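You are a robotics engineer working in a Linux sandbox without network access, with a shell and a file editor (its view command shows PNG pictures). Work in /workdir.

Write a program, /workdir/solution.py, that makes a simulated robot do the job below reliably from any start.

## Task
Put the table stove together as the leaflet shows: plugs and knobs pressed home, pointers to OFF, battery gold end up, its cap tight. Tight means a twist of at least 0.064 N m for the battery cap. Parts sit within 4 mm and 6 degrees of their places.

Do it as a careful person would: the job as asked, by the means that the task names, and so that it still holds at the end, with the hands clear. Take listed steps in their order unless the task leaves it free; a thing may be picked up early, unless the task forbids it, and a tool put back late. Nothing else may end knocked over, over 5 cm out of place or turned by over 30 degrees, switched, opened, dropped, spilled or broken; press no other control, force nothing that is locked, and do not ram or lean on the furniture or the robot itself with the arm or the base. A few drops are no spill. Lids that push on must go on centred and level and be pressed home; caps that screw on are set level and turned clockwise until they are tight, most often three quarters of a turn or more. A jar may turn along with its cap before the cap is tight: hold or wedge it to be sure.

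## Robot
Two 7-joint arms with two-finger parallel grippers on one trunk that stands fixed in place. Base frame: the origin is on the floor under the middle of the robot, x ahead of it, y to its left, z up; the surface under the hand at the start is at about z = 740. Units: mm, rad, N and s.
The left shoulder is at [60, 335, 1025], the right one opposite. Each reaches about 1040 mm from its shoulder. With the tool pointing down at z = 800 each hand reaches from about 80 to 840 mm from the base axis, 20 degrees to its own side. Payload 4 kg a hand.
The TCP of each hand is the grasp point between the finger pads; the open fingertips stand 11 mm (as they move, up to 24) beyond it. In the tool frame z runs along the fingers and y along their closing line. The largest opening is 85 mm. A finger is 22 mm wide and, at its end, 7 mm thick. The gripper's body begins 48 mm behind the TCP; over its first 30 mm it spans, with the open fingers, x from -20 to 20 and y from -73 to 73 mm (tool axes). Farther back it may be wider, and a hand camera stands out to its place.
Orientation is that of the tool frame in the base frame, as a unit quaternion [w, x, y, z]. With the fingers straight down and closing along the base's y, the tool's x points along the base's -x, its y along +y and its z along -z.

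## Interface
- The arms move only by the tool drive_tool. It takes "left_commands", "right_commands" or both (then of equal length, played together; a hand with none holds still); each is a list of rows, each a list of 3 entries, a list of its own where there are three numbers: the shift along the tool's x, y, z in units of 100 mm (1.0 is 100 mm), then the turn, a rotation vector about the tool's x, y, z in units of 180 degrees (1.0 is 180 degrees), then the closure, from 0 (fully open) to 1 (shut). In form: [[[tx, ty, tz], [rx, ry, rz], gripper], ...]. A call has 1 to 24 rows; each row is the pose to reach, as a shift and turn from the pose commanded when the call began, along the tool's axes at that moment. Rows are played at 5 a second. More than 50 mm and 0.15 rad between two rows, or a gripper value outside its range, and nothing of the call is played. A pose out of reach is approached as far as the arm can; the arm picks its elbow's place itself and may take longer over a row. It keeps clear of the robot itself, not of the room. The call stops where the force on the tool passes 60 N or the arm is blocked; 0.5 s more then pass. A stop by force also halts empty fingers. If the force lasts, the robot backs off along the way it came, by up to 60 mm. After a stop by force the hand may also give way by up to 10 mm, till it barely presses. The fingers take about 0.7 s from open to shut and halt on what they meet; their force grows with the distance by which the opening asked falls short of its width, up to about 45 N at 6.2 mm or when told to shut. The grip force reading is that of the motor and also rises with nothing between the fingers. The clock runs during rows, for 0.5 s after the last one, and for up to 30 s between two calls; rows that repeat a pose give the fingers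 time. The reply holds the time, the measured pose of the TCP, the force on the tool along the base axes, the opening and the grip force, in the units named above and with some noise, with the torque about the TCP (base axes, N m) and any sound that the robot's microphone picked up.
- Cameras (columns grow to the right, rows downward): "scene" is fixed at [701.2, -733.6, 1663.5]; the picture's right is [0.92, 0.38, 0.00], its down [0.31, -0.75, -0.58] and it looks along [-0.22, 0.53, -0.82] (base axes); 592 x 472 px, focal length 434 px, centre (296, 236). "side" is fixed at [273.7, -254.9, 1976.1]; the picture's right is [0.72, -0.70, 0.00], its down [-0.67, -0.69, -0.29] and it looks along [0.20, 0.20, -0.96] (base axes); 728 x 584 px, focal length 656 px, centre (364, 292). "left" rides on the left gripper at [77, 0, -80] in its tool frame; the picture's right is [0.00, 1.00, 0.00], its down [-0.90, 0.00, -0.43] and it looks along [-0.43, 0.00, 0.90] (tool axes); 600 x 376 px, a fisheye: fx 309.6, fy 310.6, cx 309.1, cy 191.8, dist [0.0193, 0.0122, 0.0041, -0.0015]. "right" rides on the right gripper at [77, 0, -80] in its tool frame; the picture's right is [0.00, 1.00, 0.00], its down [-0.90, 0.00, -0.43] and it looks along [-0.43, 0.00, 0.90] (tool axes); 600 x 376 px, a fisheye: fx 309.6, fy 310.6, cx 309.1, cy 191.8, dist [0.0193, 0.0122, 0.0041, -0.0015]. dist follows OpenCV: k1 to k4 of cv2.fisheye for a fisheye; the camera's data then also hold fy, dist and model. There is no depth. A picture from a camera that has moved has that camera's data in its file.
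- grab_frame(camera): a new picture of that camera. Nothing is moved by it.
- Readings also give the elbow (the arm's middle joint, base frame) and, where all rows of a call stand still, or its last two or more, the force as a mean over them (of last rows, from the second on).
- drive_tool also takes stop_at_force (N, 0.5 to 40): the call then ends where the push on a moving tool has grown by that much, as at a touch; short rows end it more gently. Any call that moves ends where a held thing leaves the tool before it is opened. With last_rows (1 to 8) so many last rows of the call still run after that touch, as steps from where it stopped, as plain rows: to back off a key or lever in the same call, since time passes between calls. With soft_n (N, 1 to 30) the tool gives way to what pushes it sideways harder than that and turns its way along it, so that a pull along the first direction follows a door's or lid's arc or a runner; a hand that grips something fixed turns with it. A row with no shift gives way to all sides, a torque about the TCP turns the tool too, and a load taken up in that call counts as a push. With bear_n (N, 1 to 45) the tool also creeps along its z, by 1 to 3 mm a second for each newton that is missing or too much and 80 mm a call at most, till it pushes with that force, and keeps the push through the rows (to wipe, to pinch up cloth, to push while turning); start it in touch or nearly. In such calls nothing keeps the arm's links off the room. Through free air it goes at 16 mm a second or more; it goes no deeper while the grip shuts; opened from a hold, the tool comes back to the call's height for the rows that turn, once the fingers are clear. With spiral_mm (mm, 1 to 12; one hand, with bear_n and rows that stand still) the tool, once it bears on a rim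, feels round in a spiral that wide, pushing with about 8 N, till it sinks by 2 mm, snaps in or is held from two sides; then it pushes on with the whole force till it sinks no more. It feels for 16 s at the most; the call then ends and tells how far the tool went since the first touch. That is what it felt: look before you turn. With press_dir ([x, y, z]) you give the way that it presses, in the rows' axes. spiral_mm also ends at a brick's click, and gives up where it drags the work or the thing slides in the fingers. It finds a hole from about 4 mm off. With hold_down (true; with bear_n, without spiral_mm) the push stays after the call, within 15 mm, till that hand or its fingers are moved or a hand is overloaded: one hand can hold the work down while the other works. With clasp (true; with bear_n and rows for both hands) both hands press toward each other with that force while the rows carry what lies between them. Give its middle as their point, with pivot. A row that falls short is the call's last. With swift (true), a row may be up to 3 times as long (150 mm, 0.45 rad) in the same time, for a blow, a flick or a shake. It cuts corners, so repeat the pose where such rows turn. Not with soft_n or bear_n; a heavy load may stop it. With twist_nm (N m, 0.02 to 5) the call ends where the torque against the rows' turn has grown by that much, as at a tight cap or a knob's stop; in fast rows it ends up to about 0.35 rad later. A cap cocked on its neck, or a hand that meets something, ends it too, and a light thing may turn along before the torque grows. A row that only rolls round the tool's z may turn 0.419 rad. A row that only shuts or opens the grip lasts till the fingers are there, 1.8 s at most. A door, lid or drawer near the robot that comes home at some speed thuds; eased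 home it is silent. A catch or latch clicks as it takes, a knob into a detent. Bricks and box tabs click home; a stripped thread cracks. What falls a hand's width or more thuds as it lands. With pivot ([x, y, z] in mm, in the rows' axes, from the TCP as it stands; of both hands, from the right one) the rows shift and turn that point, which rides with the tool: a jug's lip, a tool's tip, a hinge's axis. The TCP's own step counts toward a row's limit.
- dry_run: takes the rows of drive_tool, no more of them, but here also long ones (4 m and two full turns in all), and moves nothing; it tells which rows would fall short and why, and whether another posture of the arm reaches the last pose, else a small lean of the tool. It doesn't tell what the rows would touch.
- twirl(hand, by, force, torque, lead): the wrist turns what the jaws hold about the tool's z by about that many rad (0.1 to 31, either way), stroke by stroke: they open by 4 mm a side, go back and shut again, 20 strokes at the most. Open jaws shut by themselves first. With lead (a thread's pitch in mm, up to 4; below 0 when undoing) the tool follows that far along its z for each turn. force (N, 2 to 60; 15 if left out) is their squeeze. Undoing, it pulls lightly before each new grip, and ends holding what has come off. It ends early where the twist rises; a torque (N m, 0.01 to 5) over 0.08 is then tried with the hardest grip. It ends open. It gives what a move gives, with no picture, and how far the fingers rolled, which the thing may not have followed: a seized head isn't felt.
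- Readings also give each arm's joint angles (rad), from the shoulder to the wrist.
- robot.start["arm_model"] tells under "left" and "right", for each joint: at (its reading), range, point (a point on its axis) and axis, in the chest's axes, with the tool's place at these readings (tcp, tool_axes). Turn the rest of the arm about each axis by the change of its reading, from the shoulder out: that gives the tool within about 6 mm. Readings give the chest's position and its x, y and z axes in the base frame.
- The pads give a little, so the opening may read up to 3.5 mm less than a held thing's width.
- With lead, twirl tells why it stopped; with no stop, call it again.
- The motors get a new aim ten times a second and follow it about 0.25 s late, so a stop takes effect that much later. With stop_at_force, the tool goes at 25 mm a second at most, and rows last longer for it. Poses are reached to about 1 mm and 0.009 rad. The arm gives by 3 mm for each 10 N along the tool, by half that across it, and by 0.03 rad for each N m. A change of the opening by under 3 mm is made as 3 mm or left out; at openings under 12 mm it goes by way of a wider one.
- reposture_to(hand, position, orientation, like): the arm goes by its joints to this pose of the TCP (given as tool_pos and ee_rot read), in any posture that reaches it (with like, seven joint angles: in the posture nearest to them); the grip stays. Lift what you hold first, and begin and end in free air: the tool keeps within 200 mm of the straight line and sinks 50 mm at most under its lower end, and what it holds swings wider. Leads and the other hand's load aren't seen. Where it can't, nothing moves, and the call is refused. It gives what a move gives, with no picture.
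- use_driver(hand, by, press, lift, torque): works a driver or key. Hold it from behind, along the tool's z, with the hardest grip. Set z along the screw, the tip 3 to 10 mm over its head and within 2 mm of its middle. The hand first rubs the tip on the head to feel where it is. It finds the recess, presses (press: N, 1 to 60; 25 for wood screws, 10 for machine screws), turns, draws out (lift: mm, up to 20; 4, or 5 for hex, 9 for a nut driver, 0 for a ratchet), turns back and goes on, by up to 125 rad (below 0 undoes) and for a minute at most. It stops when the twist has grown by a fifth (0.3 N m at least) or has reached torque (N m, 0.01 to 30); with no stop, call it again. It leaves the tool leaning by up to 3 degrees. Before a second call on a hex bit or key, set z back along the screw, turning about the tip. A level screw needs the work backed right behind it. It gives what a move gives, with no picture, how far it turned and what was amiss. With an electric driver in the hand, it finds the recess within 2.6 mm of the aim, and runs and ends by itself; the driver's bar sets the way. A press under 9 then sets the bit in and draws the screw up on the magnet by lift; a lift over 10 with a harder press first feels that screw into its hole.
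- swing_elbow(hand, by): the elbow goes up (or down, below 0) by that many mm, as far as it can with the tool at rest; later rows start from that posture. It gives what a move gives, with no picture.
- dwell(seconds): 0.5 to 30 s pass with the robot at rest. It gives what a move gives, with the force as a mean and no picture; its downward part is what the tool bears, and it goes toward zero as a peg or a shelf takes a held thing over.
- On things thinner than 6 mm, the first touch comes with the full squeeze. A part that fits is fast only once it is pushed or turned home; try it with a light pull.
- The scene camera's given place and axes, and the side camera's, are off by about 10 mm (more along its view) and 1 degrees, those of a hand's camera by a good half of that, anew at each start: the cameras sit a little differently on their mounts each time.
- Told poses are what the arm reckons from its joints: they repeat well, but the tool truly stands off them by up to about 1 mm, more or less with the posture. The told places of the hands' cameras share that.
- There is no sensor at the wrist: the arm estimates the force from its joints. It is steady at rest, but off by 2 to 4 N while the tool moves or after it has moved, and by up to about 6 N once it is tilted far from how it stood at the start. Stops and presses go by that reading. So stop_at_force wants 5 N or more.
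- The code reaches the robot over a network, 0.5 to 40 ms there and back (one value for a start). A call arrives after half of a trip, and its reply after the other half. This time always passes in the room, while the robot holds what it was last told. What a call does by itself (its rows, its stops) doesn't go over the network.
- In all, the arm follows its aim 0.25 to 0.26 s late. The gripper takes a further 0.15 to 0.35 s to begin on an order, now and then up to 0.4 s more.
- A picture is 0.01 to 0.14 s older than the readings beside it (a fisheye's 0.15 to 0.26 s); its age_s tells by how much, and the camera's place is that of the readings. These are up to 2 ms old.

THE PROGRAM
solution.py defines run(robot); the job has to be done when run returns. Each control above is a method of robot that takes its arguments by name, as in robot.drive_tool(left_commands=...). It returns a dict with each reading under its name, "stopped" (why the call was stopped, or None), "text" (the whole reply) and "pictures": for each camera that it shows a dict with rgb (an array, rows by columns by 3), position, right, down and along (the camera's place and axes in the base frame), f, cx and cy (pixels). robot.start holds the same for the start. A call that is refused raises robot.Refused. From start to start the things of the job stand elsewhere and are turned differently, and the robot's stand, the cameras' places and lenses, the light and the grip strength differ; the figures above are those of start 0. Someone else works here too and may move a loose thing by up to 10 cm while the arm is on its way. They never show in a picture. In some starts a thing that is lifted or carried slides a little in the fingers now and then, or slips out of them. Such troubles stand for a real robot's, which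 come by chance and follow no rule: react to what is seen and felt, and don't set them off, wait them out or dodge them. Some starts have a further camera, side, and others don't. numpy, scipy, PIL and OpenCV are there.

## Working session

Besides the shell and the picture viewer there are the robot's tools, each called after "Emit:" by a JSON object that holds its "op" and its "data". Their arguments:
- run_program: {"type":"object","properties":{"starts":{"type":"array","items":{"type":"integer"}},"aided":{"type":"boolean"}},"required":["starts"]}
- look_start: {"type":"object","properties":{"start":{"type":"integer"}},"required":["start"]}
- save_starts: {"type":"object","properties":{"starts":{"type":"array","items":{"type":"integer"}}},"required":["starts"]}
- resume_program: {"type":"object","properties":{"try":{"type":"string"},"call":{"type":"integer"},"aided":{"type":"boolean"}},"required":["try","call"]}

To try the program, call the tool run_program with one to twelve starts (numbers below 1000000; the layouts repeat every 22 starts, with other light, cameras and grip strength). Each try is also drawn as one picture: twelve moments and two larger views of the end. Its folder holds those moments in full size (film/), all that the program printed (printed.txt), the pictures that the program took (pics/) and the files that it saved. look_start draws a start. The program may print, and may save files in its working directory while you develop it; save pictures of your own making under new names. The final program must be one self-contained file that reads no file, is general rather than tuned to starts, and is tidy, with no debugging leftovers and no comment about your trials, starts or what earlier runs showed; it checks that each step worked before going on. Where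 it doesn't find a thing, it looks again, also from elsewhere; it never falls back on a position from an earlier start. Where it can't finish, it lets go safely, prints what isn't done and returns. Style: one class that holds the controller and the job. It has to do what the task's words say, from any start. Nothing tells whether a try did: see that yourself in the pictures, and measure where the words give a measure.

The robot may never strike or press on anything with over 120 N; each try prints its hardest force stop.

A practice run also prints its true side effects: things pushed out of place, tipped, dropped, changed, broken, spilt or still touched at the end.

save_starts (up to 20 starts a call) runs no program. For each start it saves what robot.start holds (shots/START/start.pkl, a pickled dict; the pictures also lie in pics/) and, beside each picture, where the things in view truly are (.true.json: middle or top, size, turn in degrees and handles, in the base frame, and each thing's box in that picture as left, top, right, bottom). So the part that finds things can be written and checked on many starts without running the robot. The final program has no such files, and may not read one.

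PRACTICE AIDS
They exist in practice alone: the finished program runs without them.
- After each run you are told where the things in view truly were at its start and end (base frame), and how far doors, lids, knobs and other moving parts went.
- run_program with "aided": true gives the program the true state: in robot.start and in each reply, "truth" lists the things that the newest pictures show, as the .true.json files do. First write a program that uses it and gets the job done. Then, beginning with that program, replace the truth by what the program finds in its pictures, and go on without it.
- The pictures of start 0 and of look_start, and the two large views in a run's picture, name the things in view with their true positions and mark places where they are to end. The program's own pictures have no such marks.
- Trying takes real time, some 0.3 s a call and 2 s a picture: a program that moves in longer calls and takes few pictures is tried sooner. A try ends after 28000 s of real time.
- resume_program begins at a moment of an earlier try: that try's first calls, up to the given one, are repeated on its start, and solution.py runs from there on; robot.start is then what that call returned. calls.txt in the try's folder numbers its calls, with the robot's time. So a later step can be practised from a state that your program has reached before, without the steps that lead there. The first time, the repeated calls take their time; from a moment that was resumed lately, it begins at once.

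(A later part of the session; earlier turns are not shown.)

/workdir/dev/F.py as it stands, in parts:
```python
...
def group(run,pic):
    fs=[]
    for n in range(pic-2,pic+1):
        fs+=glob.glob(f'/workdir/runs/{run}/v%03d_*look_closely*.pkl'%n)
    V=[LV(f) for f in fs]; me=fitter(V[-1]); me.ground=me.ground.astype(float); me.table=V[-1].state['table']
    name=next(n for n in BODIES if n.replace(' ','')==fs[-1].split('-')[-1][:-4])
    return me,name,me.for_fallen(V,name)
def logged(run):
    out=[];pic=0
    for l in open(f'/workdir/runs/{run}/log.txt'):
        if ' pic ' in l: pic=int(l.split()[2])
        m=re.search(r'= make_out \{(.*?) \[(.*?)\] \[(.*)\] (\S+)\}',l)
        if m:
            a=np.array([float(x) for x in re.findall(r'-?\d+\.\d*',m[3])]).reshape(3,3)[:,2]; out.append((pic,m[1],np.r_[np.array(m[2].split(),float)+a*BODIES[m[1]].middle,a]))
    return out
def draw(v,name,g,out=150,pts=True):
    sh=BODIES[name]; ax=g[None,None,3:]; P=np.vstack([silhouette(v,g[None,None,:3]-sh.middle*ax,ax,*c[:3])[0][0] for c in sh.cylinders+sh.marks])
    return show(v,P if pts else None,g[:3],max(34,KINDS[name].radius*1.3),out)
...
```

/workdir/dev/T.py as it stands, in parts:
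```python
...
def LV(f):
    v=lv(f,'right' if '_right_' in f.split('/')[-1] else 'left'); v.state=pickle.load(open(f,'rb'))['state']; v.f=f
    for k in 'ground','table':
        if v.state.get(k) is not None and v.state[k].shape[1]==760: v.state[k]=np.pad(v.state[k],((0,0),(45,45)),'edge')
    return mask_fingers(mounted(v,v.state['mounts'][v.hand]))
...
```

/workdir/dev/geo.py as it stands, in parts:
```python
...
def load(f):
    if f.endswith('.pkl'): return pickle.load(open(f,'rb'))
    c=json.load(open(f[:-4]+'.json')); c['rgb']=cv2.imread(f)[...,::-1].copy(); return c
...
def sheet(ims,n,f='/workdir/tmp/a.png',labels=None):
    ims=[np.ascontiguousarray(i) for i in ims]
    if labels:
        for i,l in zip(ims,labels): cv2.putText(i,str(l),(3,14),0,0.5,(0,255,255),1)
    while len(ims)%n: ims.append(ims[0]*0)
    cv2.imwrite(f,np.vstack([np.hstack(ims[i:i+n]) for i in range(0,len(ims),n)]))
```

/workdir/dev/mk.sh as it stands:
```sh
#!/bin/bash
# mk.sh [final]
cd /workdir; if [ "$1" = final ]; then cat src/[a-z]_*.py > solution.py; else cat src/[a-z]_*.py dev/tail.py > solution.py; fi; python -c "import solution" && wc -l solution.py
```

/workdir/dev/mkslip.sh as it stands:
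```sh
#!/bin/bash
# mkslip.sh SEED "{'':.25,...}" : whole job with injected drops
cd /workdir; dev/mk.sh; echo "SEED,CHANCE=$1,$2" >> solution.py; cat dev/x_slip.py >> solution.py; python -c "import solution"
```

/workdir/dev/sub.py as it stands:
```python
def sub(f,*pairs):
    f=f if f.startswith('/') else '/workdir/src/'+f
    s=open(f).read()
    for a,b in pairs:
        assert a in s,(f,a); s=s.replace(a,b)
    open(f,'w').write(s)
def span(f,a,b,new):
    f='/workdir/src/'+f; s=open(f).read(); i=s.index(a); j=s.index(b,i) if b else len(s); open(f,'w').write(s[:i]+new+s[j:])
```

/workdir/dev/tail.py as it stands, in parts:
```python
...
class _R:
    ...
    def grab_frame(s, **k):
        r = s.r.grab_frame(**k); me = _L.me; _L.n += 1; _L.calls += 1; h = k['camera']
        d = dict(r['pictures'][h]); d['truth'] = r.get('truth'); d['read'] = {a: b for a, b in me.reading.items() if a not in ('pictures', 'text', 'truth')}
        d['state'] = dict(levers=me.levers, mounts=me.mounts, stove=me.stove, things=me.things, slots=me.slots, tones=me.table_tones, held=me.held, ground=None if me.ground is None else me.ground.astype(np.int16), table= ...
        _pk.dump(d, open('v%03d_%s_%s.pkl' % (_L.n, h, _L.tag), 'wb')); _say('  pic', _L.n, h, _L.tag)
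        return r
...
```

Emit:
{"op": "run_program", "data": {"starts": [22,23,24,25,26,27,28,29,30,31,32,33], "aided": true}}

```text
start 22: the program ran to its end; ended at 1977 s after 877 calls; force stops 0; side effects: none; picture: runs/028_start22/film.png
truly, at the start (base frame, mm): table stove middle [496.0, 60.0, 789.0], turned -90.0 degrees; burner throat middle [694.0, 85.0, 754.0], turned 167.0 degrees; drip tray middle [355.0, 509.0, 746.0], turned -14.0 degrees; big burner head middle [733.0, 400.0, 751.0], turned -159.0 degrees; big burner cap middle [715.0, 248.0, 746.0], turned -19.0 degrees; round pan rest middle [553.0, 423.0, 772.0], turned -87.0 degrees; chrome knob ring middle [251.0, 77.0, 743.0], turned -102.0 degrees; burner throat middle [683.0, -137.0, 754.0], turned -136.0 degrees; drip tray middle [360.0, -325.0, 746.0], turned 96.0 degrees; small burner head middle [694.0, -49.0, 751.0], turned -35.0 degrees; small burner cap middle [742.0, -255.0, 746.0], turned -8.0 degrees; round pan rest middle [602.0, -426.0, 772.0], turned 149.0 degrees; chrome knob ring middle [286.0, -91.0, 743.0], turned 96.0 degrees; simmer cap middle [685.0, 144.0, 749.0], turned -131.0 degrees; ignition battery middle [323.0, 205.0, 765.0], turned -131.0 degrees; spark plug middle [317.0, 86.0, 770.0], turned -89.0 degrees
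truly, at the end (base frame, mm): table stove middle [496.0, 60.0, 789.0], turned -90.0 degrees; burner throat middle [526.0, 193.0, 816.0], turned -160.0 degrees; drip tray middle [526.0, 193.0, 808.0], turned 34.0 degrees; big burner head middle [526.0, 193.0, 831.0], turned -179.0 degrees; big burner cap middle [527.0, 193.0, 843.0], turned -34.0 degrees; round pan rest middle [527.0, 194.0, 834.0], turned -180.0 degrees; chrome knob ring middle [398.0, 118.0, 805.0], turned -16.0 degrees; burner throat middle [526.0, -47.0, 816.0], turned -126.0 degrees; drip tray middle [525.0, -47.0, 808.0], turned 109.0 degrees; small burner head middle [526.0, -47.0, 831.0], turned -35.0 degrees; small burner cap middle [526.0, -47.0, 843.0], turned 23.0 degrees; round pan rest middle [527.0, -46.0, 834.0], turned -180.0 degrees; chrome knob ring middle [398.0, 27.0, 805.0], turned 1.0 degrees; simmer cap middle [527.0, 193.0, 850.0], turned -45.0 degrees; ignition battery middle [401.0, -108.0, 809.0], turned -157.0 degrees; spark plug middle [569.0, -47.0, 809.0], turned -158.0 degrees
Mishap: dropped drip tray.
Mishap: the drip tray did not go onto its seat.
Mishap: dropped small head.
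Mishap: the right hand was stopped: stopped in row 4 (right hand): the held thing left the tool; the commanded pose is now the measured one.
Mishap: the left hand was stopped: stopped in row 6 (left hand): the held thing left the tool; the commanded pose is now the measured one.
Mishap: dropped chrome ring.
Mishap: dropped chrome ring.
Mishap: dropped battery cap.
The stove is put together.

start 23: the program ran to its end; ended at 1238 s after 555 calls; force stops 0; side effects: none; picture: runs/028_start23/film.png
truly, at the start (base frame, mm): table stove middle [545.0, 18.0, 789.0], turned -90.0 degrees; burner throat middle [777.0, 310.0, 754.0], turned -175.0 degrees; drip tray middle [376.0, 559.0, 746.0], turned 169.0 degrees; big burner head middle [746.0, 185.0, 751.0], turned 88.0 degrees; big burner cap middle [773.0, 14.0, 746.0], turned 126.0 degrees; round pan rest middle [671.0, 470.0, 772.0], turned 101.0 degrees; chrome knob ring middle [495.0, 400.0, 743.0], turned -131.0 degrees; burner throat middle [788.0, -91.0, 754.0], turned -88.0 degrees; drip tray middle [470.0, -363.0, 746.0], turned -11.0 degrees; small burner head middle [810.0, -170.0, 751.0], turned -94.0 degrees; small burner cap middle [735.0, -224.0, 746.0], turned 10.0 degrees; round pan rest middle [740.0, -431.0, 772.0], turned 31.0 degrees; chrome knob ring middle [366.0, -118.0, 743.0], turned 119.0 degrees; simmer cap middle [743.0, 92.0, 749.0], turned -94.0 degrees; ignition battery middle [388.0, 202.0, 765.0], turned -87.0 degrees; spark plug middle [330.0, 148.0, 770.0], turned -92.0 degrees
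truly, at the end (base frame, mm): table stove middle [545.0, 18.0, 789.0], turned -90.0 degrees; burner throat middle [577.0, 150.0, 816.0], turned 170.0 degrees; drip tray middle [576.0, 149.0, 808.0], turned 105.0 degrees; big burner head middle [577.0, 150.0, 831.0], turned 87.0 degrees; big burner cap middle [576.0, 149.0, 843.0], turned 141.0 degrees; round pan rest middle [671.0, 470.0, 772.0], turned 101.0 degrees; chrome knob ring middle [495.0, 400.0, 743.0], turned -131.0 degrees; burner throat middle [575.0, -89.0, 816.0], turned -75.0 degrees; drip tray middle [573.0, -89.0, 808.0], turned 17.0 degrees; small burner head middle [576.0, -89.0, 831.0], turned -80.0 degrees; small burner cap middle [529.0, -95.0, 821.0], turned 26.0 degrees; round pan rest middle [740.0, -431.0, 772.0], turned 31.0 degrees; chrome knob ring middle [366.0, -118.0, 743.0], turned 119.0 degrees; simmer cap middle [743.0, 92.0, 749.0], turned -94.0 degrees; ignition battery middle [388.0, 202.0, 765.0], turned -87.0 degrees; spark plug middle [617.0, -90.0, 809.0], turned 124.0 degrees
Mishap: dropped spark plug.
Mishap: the right hand was stopped: stopped in row 7 (right hand): the held thing left the tool; the commanded pose is now the measured one.
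Mishap: the right hand was stopped: stopped in row 13 (right hand): the held thing left the tool; the commanded pose is now the measured one.
Stopped, since no small cap was found. Not done: small cap, simmer cap, pan rest, pan rest, chrome ring, chrome ring, knob, knob, battery, battery cap.

start 24: the program ran to its end; ended at 2999 s after 1283 calls; force stops 0; side effects: none; picture: runs/028_start24/film.png
truly, at the start (base frame, mm): table stove middle [540.0, 87.0, 789.0], turned -90.0 degrees; burner throat middle [833.0, -163.0, 754.0], turned 154.0 degrees; drip tray middle [375.0, 527.0, 746.0], turned -97.0 degrees; big burner head middle [734.0, 282.0, 751.0], turned -92.0 degrees; big burner cap middle [817.0, 390.0, 746.0], turned 93.0 degrees; round pan rest middle [597.0, 479.0, 772.0], turned 73.0 degrees; chrome knob ring middle [370.0, 241.0, 743.0], turned -88.0 degrees; burner throat middle [765.0, -182.0, 754.0], turned 102.0 degrees; drip tray middle [392.0, -326.0, 746.0], turned 113.0 degrees; small burner head middle [794.0, -46.0, 751.0], turned -127.0 degrees; small burner cap middle [774.0, -265.0, 746.0], turned 123.0 degrees; round pan rest middle [595.0, -306.0, 772.0], turned -91.0 degrees; chrome knob ring middle [316.0, -16.0, 743.0], turned -101.0 degrees; simmer cap middle [734.0, 114.0, 749.0], turned 18.0 degrees; ignition battery middle [350.0, -187.0, 765.0], turned 25.0 degrees; spark plug middle [338.0, 134.0, 770.0], turned -83.0 degrees
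truly, at the end (base frame, mm): table stove middle [540.0, 88.0, 789.0], turned -90.0 degrees; burner throat middle [571.0, 220.0, 816.0], turned -145.0 degrees; drip tray middle [570.0, 220.0, 808.0], turned -141.0 degrees; big burner head middle [571.0, 220.0, 831.0], turned -137.0 degrees; big burner cap middle [571.0, 219.0, 843.0], turned 78.0 degrees; round pan rest middle [572.0, 220.0, 834.0], turned 0.0 degrees; chrome knob ring middle [441.0, 145.0, 805.0], turned -118.0 degrees; burner throat middle [570.0, -20.0, 816.0], turned 116.0 degrees; drip tray middle [570.0, -20.0, 808.0], turned 98.0 degrees; small burner head middle [571.0, -21.0, 831.0], turned -112.0 degrees; small burner cap middle [570.0, -21.0, 843.0], turned 153.0 degrees; round pan rest middle [570.0, -20.0, 834.0], turned -180.0 degrees; chrome knob ring middle [441.0, 55.0, 805.0], turned -70.0 degrees; simmer cap middle [571.0, 220.0, 850.0], turned 162.0 degrees; ignition battery middle [445.0, -80.0, 809.0], turned -16.0 degrees; spark plug middle [612.0, -20.0, 809.0], turned -153.0 degrees
Mishap: dropped spark plug.
Mishap: dropped drip tray.
Mishap: dropped big head.
Mishap: the left hand was stopped: stopped in row 5 (left hand): the held thing left the tool; the commanded pose is now the measured one.
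Mishap: dropped pan rest.
Mishap: dropped chrome ring.
Mishap: dropped knob.
Mishap: dropped knob.
Mishap: dropped battery.
Mishap: dropped battery cap.
The stove is put together.

start 25: the program ran to its end; ended at 1728 s after 794 calls; force stops 0; side effects: stove cell on the floor; picture: runs/028_start25/film.png
truly, at the start (base frame, mm): table stove middle [556.0, 102.0, 789.0], turned -90.0 degrees; burner throat middle [732.0, -123.0, 754.0], turned -127.0 degrees; drip tray middle [400.0, 480.0, 746.0], turned 75.0 degrees; big burner head middle [756.0, 246.0, 751.0], turned -10.0 degrees; big burner cap middle [876.0, 398.0, 746.0], turned 48.0 degrees; round pan rest middle [606.0, 564.0, 772.0], turned 98.0 degrees; chrome knob ring middle [350.0, 197.0, 743.0], turned -67.0 degrees; burner throat middle [738.0, 113.0, 754.0], turned 43.0 degrees; drip tray middle [400.0, -376.0, 746.0], turned -91.0 degrees; small burner head middle [837.0, -172.0, 751.0], turned 69.0 degrees; small burner cap middle [404.0, -194.0, 746.0], turned -110.0 degrees; round pan rest middle [607.0, -298.0, 772.0], turned -79.0 degrees; chrome knob ring middle [320.0, -240.0, 743.0], turned 2.0 degrees; simmer cap middle [831.0, 235.0, 749.0], turned 116.0 degrees; ignition battery middle [296.0, 58.0, 765.0], turned 7.0 degrees; spark plug middle [366.0, 112.0, 770.0], turned -103.0 degrees
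truly, at the end (base frame, mm): table stove middle [556.0, 102.0, 789.0], turned -90.0 degrees; burner throat middle [585.0, -6.0, 816.0], turned -112.0 degrees; drip tray middle [586.0, 235.0, 808.0], turned 47.0 degrees; big burner head middle [587.0, 235.0, 831.0], turned -26.0 degrees; big burner cap middle [588.0, 235.0, 843.0], turned 34.0 degrees; round pan rest middle [588.0, 235.0, 834.0], turned 0.0 degrees; chrome knob ring middle [458.0, 160.0, 805.0], turned -67.0 degrees; burner throat middle [587.0, 234.0, 816.0], turned 43.0 degrees; drip tray middle [585.0, -7.0, 808.0], turned -44.0 degrees; small burner head middle [586.0, -6.0, 831.0], turned 85.0 degrees; small burner cap middle [586.0, -6.0, 843.0], turned -95.0 degrees; round pan rest middle [586.0, -7.0, 834.0], turned 0.0 degrees; chrome knob ring middle [458.0, 70.0, 805.0], turned 31.0 degrees; simmer cap middle [587.0, 235.0, 850.0], turned 37.0 degrees; ignition battery middle [272.0, 550.0, 7.0], turned 39.0 degrees; stove knob middle [458.0, 160.0, 823.0], turned -90.0 degrees
Mishap: dropped drip tray.
Mishap: dropped simmer cap.
Mishap: dropped knob.
Mishap: dropped battery.
Stopped, since no battery was found. Not done: battery, battery cap.

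start 26: the program ran to its end; ended at 1534 s after 713 calls; force stops 0; side effects: none; picture: runs/028_start26/film.png
truly, at the start (base frame, mm): table stove middle [505.0, 42.0, 789.0], turned -90.0 degrees; burner throat middle [686.0, 84.0, 754.0], turned -173.0 degrees; drip tray middle [349.0, 502.0, 746.0], turned 56.0 degrees; big burner head middle [695.0, 172.0, 751.0], turned -80.0 degrees; big burner cap middle [690.0, 295.0, 746.0], turned -88.0 degrees; round pan rest middle [642.0, 489.0, 772.0], turned 30.0 degrees; chrome knob ring middle [263.0, 200.0, 743.0], turned 38.0 degrees; burner throat middle [765.0, 41.0, 754.0], turned 80.0 degrees; drip tray middle [364.0, -323.0, 746.0], turned -61.0 degrees; small burner head middle [758.0, -134.0, 751.0], turned 176.0 degrees; small burner cap middle [739.0, -234.0, 746.0], turned -17.0 degrees; round pan rest middle [619.0, -379.0, 772.0], turned -9.0 degrees; chrome knob ring middle [284.0, -104.0, 743.0], turned 54.0 degrees; simmer cap middle [784.0, 142.0, 749.0], turned -54.0 degrees; ignition battery middle [327.0, -164.0, 765.0], turned 63.0 degrees; spark plug middle [298.0, 111.0, 770.0], turned -89.0 degrees
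truly, at the end (base frame, mm): table stove middle [505.0, 42.0, 789.0], turned -90.0 degrees; burner throat middle [536.0, 174.0, 816.0], turned 172.0 degrees; drip tray middle [536.0, 175.0, 808.0], turned 11.0 degrees; big burner head middle [536.0, 174.0, 831.0], turned -80.0 degrees; big burner cap middle [536.0, 174.0, 843.0], turned -103.0 degrees; round pan rest middle [536.0, 175.0, 834.0], turned 0.0 degrees; chrome knob ring middle [407.0, 100.0, 805.0], turned -17.0 degrees; burner throat middle [535.0, -65.0, 816.0], turned 50.0 degrees; drip tray middle [534.0, -66.0, 808.0], turned -42.0 degrees; small burner head middle [535.0, -65.0, 831.0], turned 176.0 degrees; small burner cap middle [535.0, -66.0, 843.0], turned -7.0 degrees; round pan rest middle [535.0, -67.0, 834.0], turned 0.0 degrees; chrome knob ring middle [407.0, 10.0, 805.0], turned 72.0 degrees; simmer cap middle [536.0, 174.0, 850.0], turned -54.0 degrees; ignition battery middle [410.0, -125.0, 809.0], turned 161.0 degrees; spark plug middle [577.0, -66.0, 809.0], turned -37.0 degrees
Mishap: dropped small cap.
Mishap: dropped chrome ring.
Mishap: dropped chrome ring.
Mishap: dropped battery.
Mishap: dropped battery cap.
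The stove is put together.

start 27: the program ran to its end; ended at 957 s after 388 calls; force stops 0; side effects: none; picture: runs/028_start27/film.png
truly, at the start (base frame, mm): table stove middle [480.0, 30.0, 789.0], turned -90.0 degrees; burner throat middle [714.0, 56.0, 754.0], turned 15.0 degrees; drip tray middle [342.0, 458.0, 746.0], turned -108.0 degrees; big burner head middle [681.0, 179.0, 751.0], turned -99.0 degrees; big burner cap middle [695.0, 312.0, 746.0], turned -69.0 degrees; round pan rest middle [605.0, 491.0, 772.0], turned -76.0 degrees; chrome knob ring middle [286.0, 167.0, 743.0], turned -88.0 degrees; burner throat middle [776.0, -188.0, 754.0], turned -160.0 degrees; drip tray middle [276.0, -324.0, 746.0], turned 177.0 degrees; small burner head middle [683.0, -151.0, 751.0], turned 126.0 degrees; small burner cap middle [671.0, -314.0, 746.0], turned -18.0 degrees; round pan rest middle [520.0, -368.0, 772.0], turned -99.0 degrees; chrome knob ring middle [296.0, -103.0, 743.0], turned 113.0 degrees; simmer cap middle [772.0, 333.0, 749.0], turned -70.0 degrees; ignition battery middle [268.0, 338.0, 765.0], turned 81.0 degrees; spark plug middle [297.0, 85.0, 770.0], turned -89.0 degrees
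truly, at the end (base frame, mm): table stove middle [480.0, 30.0, 789.0], turned -90.0 degrees; burner throat middle [510.0, 163.0, 816.0], turned 30.0 degrees; drip tray middle [342.0, 458.0, 746.0], turned -108.0 degrees; big burner head middle [681.0, 179.0, 751.0], turned -99.0 degrees; big burner cap middle [695.0, 312.0, 746.0], turned -69.0 degrees; round pan rest middle [605.0, 491.0, 772.0], turned -76.0 degrees; chrome knob ring middle [286.0, 167.0, 743.0], turned -88.0 degrees; burner throat middle [511.0, -77.0, 816.0], turned -138.0 degrees; drip tray middle [276.0, -324.0, 746.0], turned 177.0 degrees; small burner head middle [683.0, -151.0, 751.0], turned 126.0 degrees; small burner cap middle [671.0, -314.0, 746.0], turned -18.0 degrees; round pan rest middle [520.0, -368.0, 772.0], turned -99.0 degrees; chrome knob ring middle [296.0, -103.0, 743.0], turned 113.0 degrees; simmer cap middle [772.0, 333.0, 749.0], turned -70.0 degrees; ignition battery middle [268.0, 338.0, 765.0], turned 81.0 degrees; spark plug middle [487.0, -89.0, 806.0], turned 176.0 degrees
Mishap: dropped throat.
Mishap: dropped spark plug.
Stopped, since no spark plug was found. Not done: spark plug, drip tray, drip tray, big head, small head, big cap, small cap, simmer cap, pan rest, pan rest, chrome ring, chrome ring, knob, knob, battery, battery cap.

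start 28: the program ran to its end; ended at 1926 s after 863 calls; force stops 0; side effects: none; picture: runs/028_start28/film.png
truly, at the start (base frame, mm): table stove middle [540.0, 38.0, 789.0], turned -90.0 degrees; burner throat middle [742.0, 60.0, 754.0], turned -112.0 degrees; drip tray middle [408.0, 409.0, 746.0], turned -94.0 degrees; big burner head middle [776.0, 187.0, 751.0], turned 113.0 degrees; big burner cap middle [768.0, 312.0, 746.0], turned 107.0 degrees; round pan rest middle [686.0, 530.0, 772.0], turned 47.0 degrees; chrome knob ring middle [621.0, 339.0, 743.0], turned -14.0 degrees; burner throat middle [706.0, -93.0, 754.0], turned 86.0 degrees; drip tray middle [450.0, -330.0, 746.0], turned 60.0 degrees; small burner head middle [782.0, -162.0, 751.0], turned -118.0 degrees; small burner cap middle [836.0, -253.0, 746.0], turned 134.0 degrees; round pan rest middle [661.0, -435.0, 772.0], turned 180.0 degrees; chrome knob ring middle [365.0, -179.0, 743.0], turned 175.0 degrees; simmer cap middle [779.0, -38.0, 749.0], turned -108.0 degrees; ignition battery middle [344.0, 217.0, 765.0], turned 65.0 degrees; spark plug middle [341.0, 139.0, 770.0], turned -105.0 degrees
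truly, at the end (base frame, mm): table stove middle [540.0, 38.0, 789.0], turned -90.0 degrees; burner throat middle [570.0, 170.0, 816.0], turned -112.0 degrees; drip tray middle [571.0, 171.0, 808.0], turned -120.0 degrees; big burner head middle [570.0, 171.0, 831.0], turned -30.0 degrees; big burner cap middle [570.0, 170.0, 843.0], turned 91.0 degrees; round pan rest middle [571.0, 171.0, 834.0], turned 0.0 degrees; chrome knob ring middle [443.0, 5.0, 805.0], turned 1.0 degrees; burner throat middle [570.0, -69.0, 816.0], turned 114.0 degrees; drip tray middle [571.0, -69.0, 808.0], turned 94.0 degrees; small burner head middle [571.0, -69.0, 831.0], turned -99.0 degrees; small burner cap middle [570.0, -69.0, 843.0], turned 160.0 degrees; round pan rest middle [570.0, -69.0, 834.0], turned 90.0 degrees; chrome knob ring middle [443.0, 95.0, 805.0], turned 89.0 degrees; simmer cap middle [570.0, 170.0, 850.0], turned 97.0 degrees; ignition battery middle [446.0, -130.0, 809.0], turned 23.0 degrees; spark plug middle [613.0, -70.0, 809.0], turned -159.0 degrees
Mishap: dropped drip tray.
Mishap: dropped big head.
Mishap: dropped simmer cap.
Mishap: dropped pan rest.
Mishap: dropped chrome ring.
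Mishap: dropped chrome ring.
Mishap: dropped battery cap.
The stove is put together.

start 29: the program ran to its end; ended at 2307 s after 1005 calls; force stops 0; side effects: none; picture: runs/028_start29/film.png
truly, at the start (base frame, mm): table stove middle [540.0, -12.0, 789.0], turned -90.0 degrees; burner throat middle [834.0, -21.0, 754.0], turned 24.0 degrees; drip tray middle [388.0, 436.0, 746.0], turned -178.0 degrees; big burner head middle [747.0, 128.0, 751.0], turned -89.0 degrees; big burner cap middle [740.0, 244.0, 746.0], turned -9.0 degrees; round pan rest middle [612.0, 424.0, 772.0], turned 14.0 degrees; chrome knob ring middle [357.0, 286.0, 743.0], turned -98.0 degrees; burner throat middle [737.0, -45.0, 754.0], turned 153.0 degrees; drip tray middle [386.0, -485.0, 746.0], turned -117.0 degrees; small burner head middle [728.0, -227.0, 751.0], turned -93.0 degrees; small burner cap middle [732.0, 33.0, 746.0], turned 79.0 degrees; round pan rest middle [777.0, -419.0, 772.0], turned -124.0 degrees; chrome knob ring middle [436.0, -321.0, 743.0], turned -117.0 degrees; simmer cap middle [804.0, -255.0, 749.0], turned 179.0 degrees; ignition battery middle [515.0, 288.0, 765.0], turned -148.0 degrees; spark plug middle [333.0, 65.0, 770.0], turned -66.0 degrees
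truly, at the end (base frame, mm): table stove middle [540.0, -12.0, 789.0], turned -90.0 degrees; burner throat middle [571.0, 120.0, 816.0], turned 59.0 degrees; drip tray middle [568.0, 121.0, 808.0], turned 138.0 degrees; big burner head middle [570.0, 120.0, 831.0], turned -96.0 degrees; big burner cap middle [570.0, 120.0, 843.0], turned -24.0 degrees; round pan rest middle [570.0, 120.0, 834.0], turned 0.0 degrees; chrome knob ring middle [442.0, 45.0, 805.0], turned -113.0 degrees; burner throat middle [571.0, -120.0, 816.0], turned 143.0 degrees; drip tray middle [570.0, -120.0, 808.0], turned -79.0 degrees; small burner head middle [571.0, -120.0, 831.0], turned 149.0 degrees; small burner cap middle [570.0, -119.0, 843.0], turned -13.0 degrees; round pan rest middle [570.0, -119.0, 834.0], turned 180.0 degrees; chrome knob ring middle [443.0, -45.0, 805.0], turned -87.0 degrees; simmer cap middle [570.0, 119.0, 850.0], turned -136.0 degrees; ignition battery middle [445.0, -179.0, 809.0], turned 150.0 degrees; spark plug middle [613.0, -120.0, 809.0], turned -127.0 degrees
Mishap: the right hand was stopped: stopped in row 5 (right hand): the held thing left the tool; the commanded pose is now the measured one.
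Mishap: dropped big head.
Mishap: dropped small head.
Mishap: the left hand was stopped: stopped in row 5 (left hand): the held thing left the tool; the commanded pose is now the measured one.
Mishap: the left hand was stopped: stopped in row 5 (left hand): the held thing left the tool; the commanded pose is now the measured one.
Mishap: the left hand was stopped: stopped in row 6 (left hand): the held thing left the tool; the commanded pose is now the measured one.
Mishap: dropped pan rest.
Mishap: dropped knob.
Mishap: dropped knob.
Mishap: dropped battery cap.
The stove is put together.

start 30: the program ran to its end; ended at 1658 s after 725 calls; force stops 0; side effects: none; picture: runs/028_start30/film.png
truly, at the start (base frame, mm): table stove middle [540.0, 87.0, 789.0], turned -90.0 degrees; burner throat middle [835.0, 418.0, 754.0], turned -136.0 degrees; drip tray middle [375.0, 545.0, 746.0], turned -3.0 degrees; big burner head middle [751.0, 281.0, 751.0], turned 169.0 degrees; big burner cap middle [705.0, 430.0, 746.0], turned -20.0 degrees; round pan rest middle [560.0, 484.0, 772.0], turned -89.0 degrees; chrome knob ring middle [366.0, 219.0, 743.0], turned -2.0 degrees; burner throat middle [815.0, 65.0, 754.0], turned 17.0 degrees; drip tray middle [402.0, -351.0, 746.0], turned -174.0 degrees; small burner head middle [541.0, -221.0, 751.0], turned -8.0 degrees; small burner cap middle [769.0, -109.0, 746.0], turned -113.0 degrees; round pan rest middle [836.0, -273.0, 772.0], turned 168.0 degrees; chrome knob ring middle [355.0, -78.0, 743.0], turned -118.0 degrees; simmer cap middle [773.0, 189.0, 749.0], turned -55.0 degrees; ignition battery middle [299.0, 136.0, 765.0], turned -41.0 degrees; spark plug middle [367.0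, 146.0, 770.0], turned -86.0 degrees
truly, at the end (base frame, mm): table stove middle [540.0, 88.0, 789.0], turned -90.0 degrees; burner throat middle [570.0, 221.0, 816.0], turned -151.0 degrees; drip tray middle [569.0, 221.0, 808.0], turned -46.0 degrees; big burner head middle [570.0, 221.0, 831.0], turned 154.0 degrees; big burner cap middle [569.0, 221.0, 843.0], turned -50.0 degrees; round pan rest middle [570.0, 221.0, 834.0], turned -180.0 degrees; chrome knob ring middle [442.0, 55.0, 805.0], turned -63.0 degrees; burner throat middle [570.0, -20.0, 816.0], turned 3.0 degrees; drip tray middle [570.0, -20.0, 808.0], turned 172.0 degrees; small burner head middle [571.0, -19.0, 831.0], turned 7.0 degrees; small burner cap middle [570.0, -20.0, 843.0], turned 118.0 degrees; round pan rest middle [572.0, -19.0, 834.0], turned 180.0 degrees; chrome knob ring middle [459.0, 107.0, 806.0], turned 4.0 degrees; simmer cap middle [569.0, 220.0, 850.0], turned -55.0 degrees; ignition battery middle [299.0, 136.0, 765.0], turned -41.0 degrees; stove knob middle [335.0, 291.0, 754.0], turned 30.0 degrees
Mishap: dropped small cap.
Mishap: the left hand was stopped: stopped in row 7 (left hand): the held thing left the tool; the commanded pose is now the measured one.
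Mishap: dropped chrome ring.
Mishap: the left hand was stopped: stopped in row 7 (left hand): the held thing left the tool; the commanded pose is now the measured one.
Stopped, since no chrome ring was found. Not done: chrome ring, knob, knob, battery, battery cap.

start 31: the program ran to its end; ended at 2138 s after 972 calls; force stops 0; side effects: none; picture: runs/028_start31/film.png
truly, at the start (base frame, mm): table stove middle [490.0, 38.0, 789.0], turned -90.0 degrees; burner throat middle [670.0, 81.0, 754.0], turned 102.0 degrees; drip tray middle [335.0, 484.0, 746.0], turned -91.0 degrees; big burner head middle [714.0, 185.0, 751.0], turned 135.0 degrees; big burner cap middle [763.0, 372.0, 746.0], turned 172.0 degrees; round pan rest middle [540.0, 492.0, 772.0], turned 76.0 degrees; chrome knob ring middle [282.0, 328.0, 743.0], turned -22.0 degrees; burner throat middle [756.0, 13.0, 754.0], turned -176.0 degrees; drip tray middle [347.0, -339.0, 746.0], turned -97.0 degrees; small burner head middle [675.0, -6.0, 751.0], turned 69.0 degrees; small burner cap middle [689.0, -128.0, 746.0], turned -18.0 degrees; round pan rest middle [559.0, -358.0, 772.0], turned -71.0 degrees; chrome knob ring middle [295.0, -56.0, 743.0], turned -73.0 degrees; simmer cap middle [633.0, 328.0, 749.0], turned -143.0 degrees; ignition battery middle [306.0, -210.0, 765.0], turned 67.0 degrees; spark plug middle [260.0, 133.0, 770.0], turned -83.0 degrees
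truly, at the end (base frame, mm): table stove middle [490.0, 38.0, 789.0], turned -90.0 degrees; burner throat middle [520.0, 170.0, 816.0], turned 34.0 degrees; drip tray middle [519.0, 171.0, 808.0], turned -136.0 degrees; big burner head middle [519.0, 170.0, 831.0], turned 126.0 degrees; big burner cap middle [518.0, 170.0, 843.0], turned 161.0 degrees; round pan rest middle [518.0, 169.0, 834.0], turned 0.0 degrees; chrome knob ring middle [392.0, 95.0, 805.0], turned -44.0 degrees; burner throat middle [520.0, -69.0, 816.0], turned 168.0 degrees; drip tray middle [519.0, -69.0, 808.0], turned -40.0 degrees; small burner head middle [521.0, -70.0, 831.0], turned 25.0 degrees; small burner cap middle [521.0, -70.0, 843.0], turned 114.0 degrees; round pan rest middle [521.0, -70.0, 834.0], turned 0.0 degrees; chrome knob ring middle [392.0, 5.0, 805.0], turned -123.0 degrees; simmer cap middle [517.0, 170.0, 850.0], turned 173.0 degrees; ignition battery middle [395.0, -130.0, 809.0], turned 81.0 degrees; spark plug middle [562.0, -70.0, 809.0], turned -25.0 degrees
Mishap: dropped throat.
Mishap: dropped drip tray.
Mishap: dropped big head.
Mishap: dropped small head.
Mishap: the right hand was stopped: stopped in row 4 (right hand): the held thing left the tool; the commanded pose is now the measured one.
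Mishap: the right hand was stopped: stopped in row 5 (right hand): the held thing left the tool; the commanded pose is now the measured one.
Mishap: dropped pan rest.
Mishap: dropped chrome ring.
Mishap: dropped chrome ring.
Mishap: dropped knob.
The stove is put together.

start 32: the program ran to its end; ended at 1645 s after 759 calls; force stops 0; side effects: none; picture: runs/028_start32/film.png
truly, at the start (base frame, mm): table stove middle [475.0, -25.0, 789.0], turned -89.0 degrees; burner throat middle [673.0, 23.0, 754.0], turned -64.0 degrees; drip tray middle [324.0, 347.0, 746.0], turned 97.0 degrees; big burner head middle [761.0, 22.0, 751.0], turned 79.0 degrees; big burner cap middle [739.0, 203.0, 746.0], turned -152.0 degrees; round pan rest middle [693.0, 406.0, 772.0], turned -35.0 degrees; chrome knob ring middle [282.0, 137.0, 743.0], turned -22.0 degrees; burner throat middle [646.0, 143.0, 754.0], turned -13.0 degrees; drip tray middle [307.0, -490.0, 746.0], turned -8.0 degrees; small burner head middle [667.0, -238.0, 751.0], turned 170.0 degrees; small burner cap middle [663.0, -413.0, 746.0], turned 83.0 degrees; round pan rest middle [534.0, -570.0, 772.0], turned 19.0 degrees; chrome knob ring middle [294.0, -209.0, 743.0], turned -101.0 degrees; simmer cap middle [675.0, -139.0, 749.0], turned -26.0 degrees; ignition battery middle [379.0, -381.0, 765.0], turned 9.0 degrees; spark plug middle [278.0, -22.0, 770.0], turned -81.0 degrees
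truly, at the end (base frame, mm): table stove middle [475.0, -25.0, 789.0], turned -89.0 degrees; burner throat middle [506.0, -132.0, 816.0], turned -95.0 degrees; drip tray middle [504.0, 108.0, 808.0], turned 100.0 degrees; big burner head middle [502.0, 107.0, 831.0], turned 94.0 degrees; big burner cap middle [502.0, 106.0, 843.0], turned -167.0 degrees; round pan rest middle [502.0, 108.0, 834.0], turned -89.0 degrees; chrome knob ring middle [376.0, 31.0, 805.0], turned -7.0 degrees; burner throat middle [503.0, 107.0, 816.0], turned -5.0 degrees; drip tray middle [507.0, -133.0, 808.0], turned 103.0 degrees; small burner head middle [506.0, -133.0, 831.0], turned -175.0 degrees; small burner cap middle [505.0, -133.0, 843.0], turned 43.0 degrees; round pan rest middle [506.0, -132.0, 834.0], turned 91.0 degrees; chrome knob ring middle [378.0, -59.0, 805.0], turned -26.0 degrees; simmer cap middle [502.0, 106.0, 850.0], turned 4.0 degrees; ignition battery middle [383.0, -194.0, 809.0], turned 44.0 degrees; spark plug middle [549.0, -132.0, 809.0], turned -151.0 degrees
Mishap: dropped throat.
Mishap: dropped drip tray.
Mishap: dropped small cap.
Mishap: dropped knob.
Mishap: dropped knob.
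Mishap: dropped battery cap.
The stove is put together.

start 33: the program ran to its end; ended at 3080 s after 1317 calls; force stops 0; side effects: none; picture: runs/028_start33/film.png
truly, at the start (base frame, mm): table stove middle [490.0, -62.0, 789.0], turned -90.0 degrees; burner throat middle [618.0, 242.0, 754.0], turned 170.0 degrees; drip tray middle [422.0, 352.0, 746.0], turned 44.0 degrees; big burner head middle [749.0, 70.0, 751.0], turned -95.0 degrees; big burner cap middle [751.0, 202.0, 746.0], turned -29.0 degrees; round pan rest middle [669.0, 406.0, 772.0], turned -37.0 degrees; chrome knob ring middle [280.0, 75.0, 743.0], turned -104.0 degrees; burner throat middle [720.0, -72.0, 754.0], turned -146.0 degrees; drip tray middle [364.0, -475.0, 746.0], turned 100.0 degrees; small burner head middle [718.0, -175.0, 751.0], turned -26.0 degrees; small burner cap middle [712.0, -368.0, 746.0], turned 71.0 degrees; round pan rest middle [558.0, -420.0, 772.0], turned -90.0 degrees; chrome knob ring middle [293.0, -152.0, 743.0], turned -20.0 degrees; simmer cap middle [789.0, -198.0, 749.0], turned -19.0 degrees; ignition battery middle [334.0, 135.0, 765.0], turned 153.0 degrees; spark plug middle [311.0, -4.0, 770.0], turned -93.0 degrees
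truly, at the end (base frame, mm): table stove middle [490.0, -62.0, 789.0], turned -90.0 degrees; burner throat middle [520.0, 70.0, 816.0], turned -162.0 degrees; drip tray middle [519.0, 71.0, 808.0], turned -4.0 degrees; big burner head middle [521.0, 70.0, 831.0], turned -106.0 degrees; big burner cap middle [521.0, 71.0, 843.0], turned -41.0 degrees; round pan rest middle [520.0, 71.0, 834.0], turned -90.0 degrees; chrome knob ring middle [392.0, -5.0, 805.0], turned -120.0 degrees; burner throat middle [520.0, -169.0, 816.0], turned -147.0 degrees; drip tray middle [548.0, -182.0, 808.0], turned 136.0 degrees; small burner head middle [519.0, -169.0, 831.0], turned -66.0 degrees; small burner cap middle [519.0, -169.0, 843.0], turned -179.0 degrees; round pan rest middle [522.0, -166.0, 844.0], turned -179.0 degrees; chrome knob ring middle [393.0, -95.0, 805.0], turned -36.0 degrees; simmer cap middle [520.0, 71.0, 850.0], turned 26.0 degrees; ignition battery middle [570.0, 80.0, 813.0], turned -146.0 degrees; stove knob middle [392.0, -5.0, 823.0], turned -90.0 degrees
Mishap: dropped spark plug.
Mishap: dropped small head.
Mishap: dropped small cap.
Mishap: dropped simmer cap.
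Mishap: dropped pan rest.
Mishap: the pan rest did not go onto its seat.
Mishap: dropped knob.
Mishap: dropped battery.
Stopped, since no battery was found. Not done: battery, battery cap.
```

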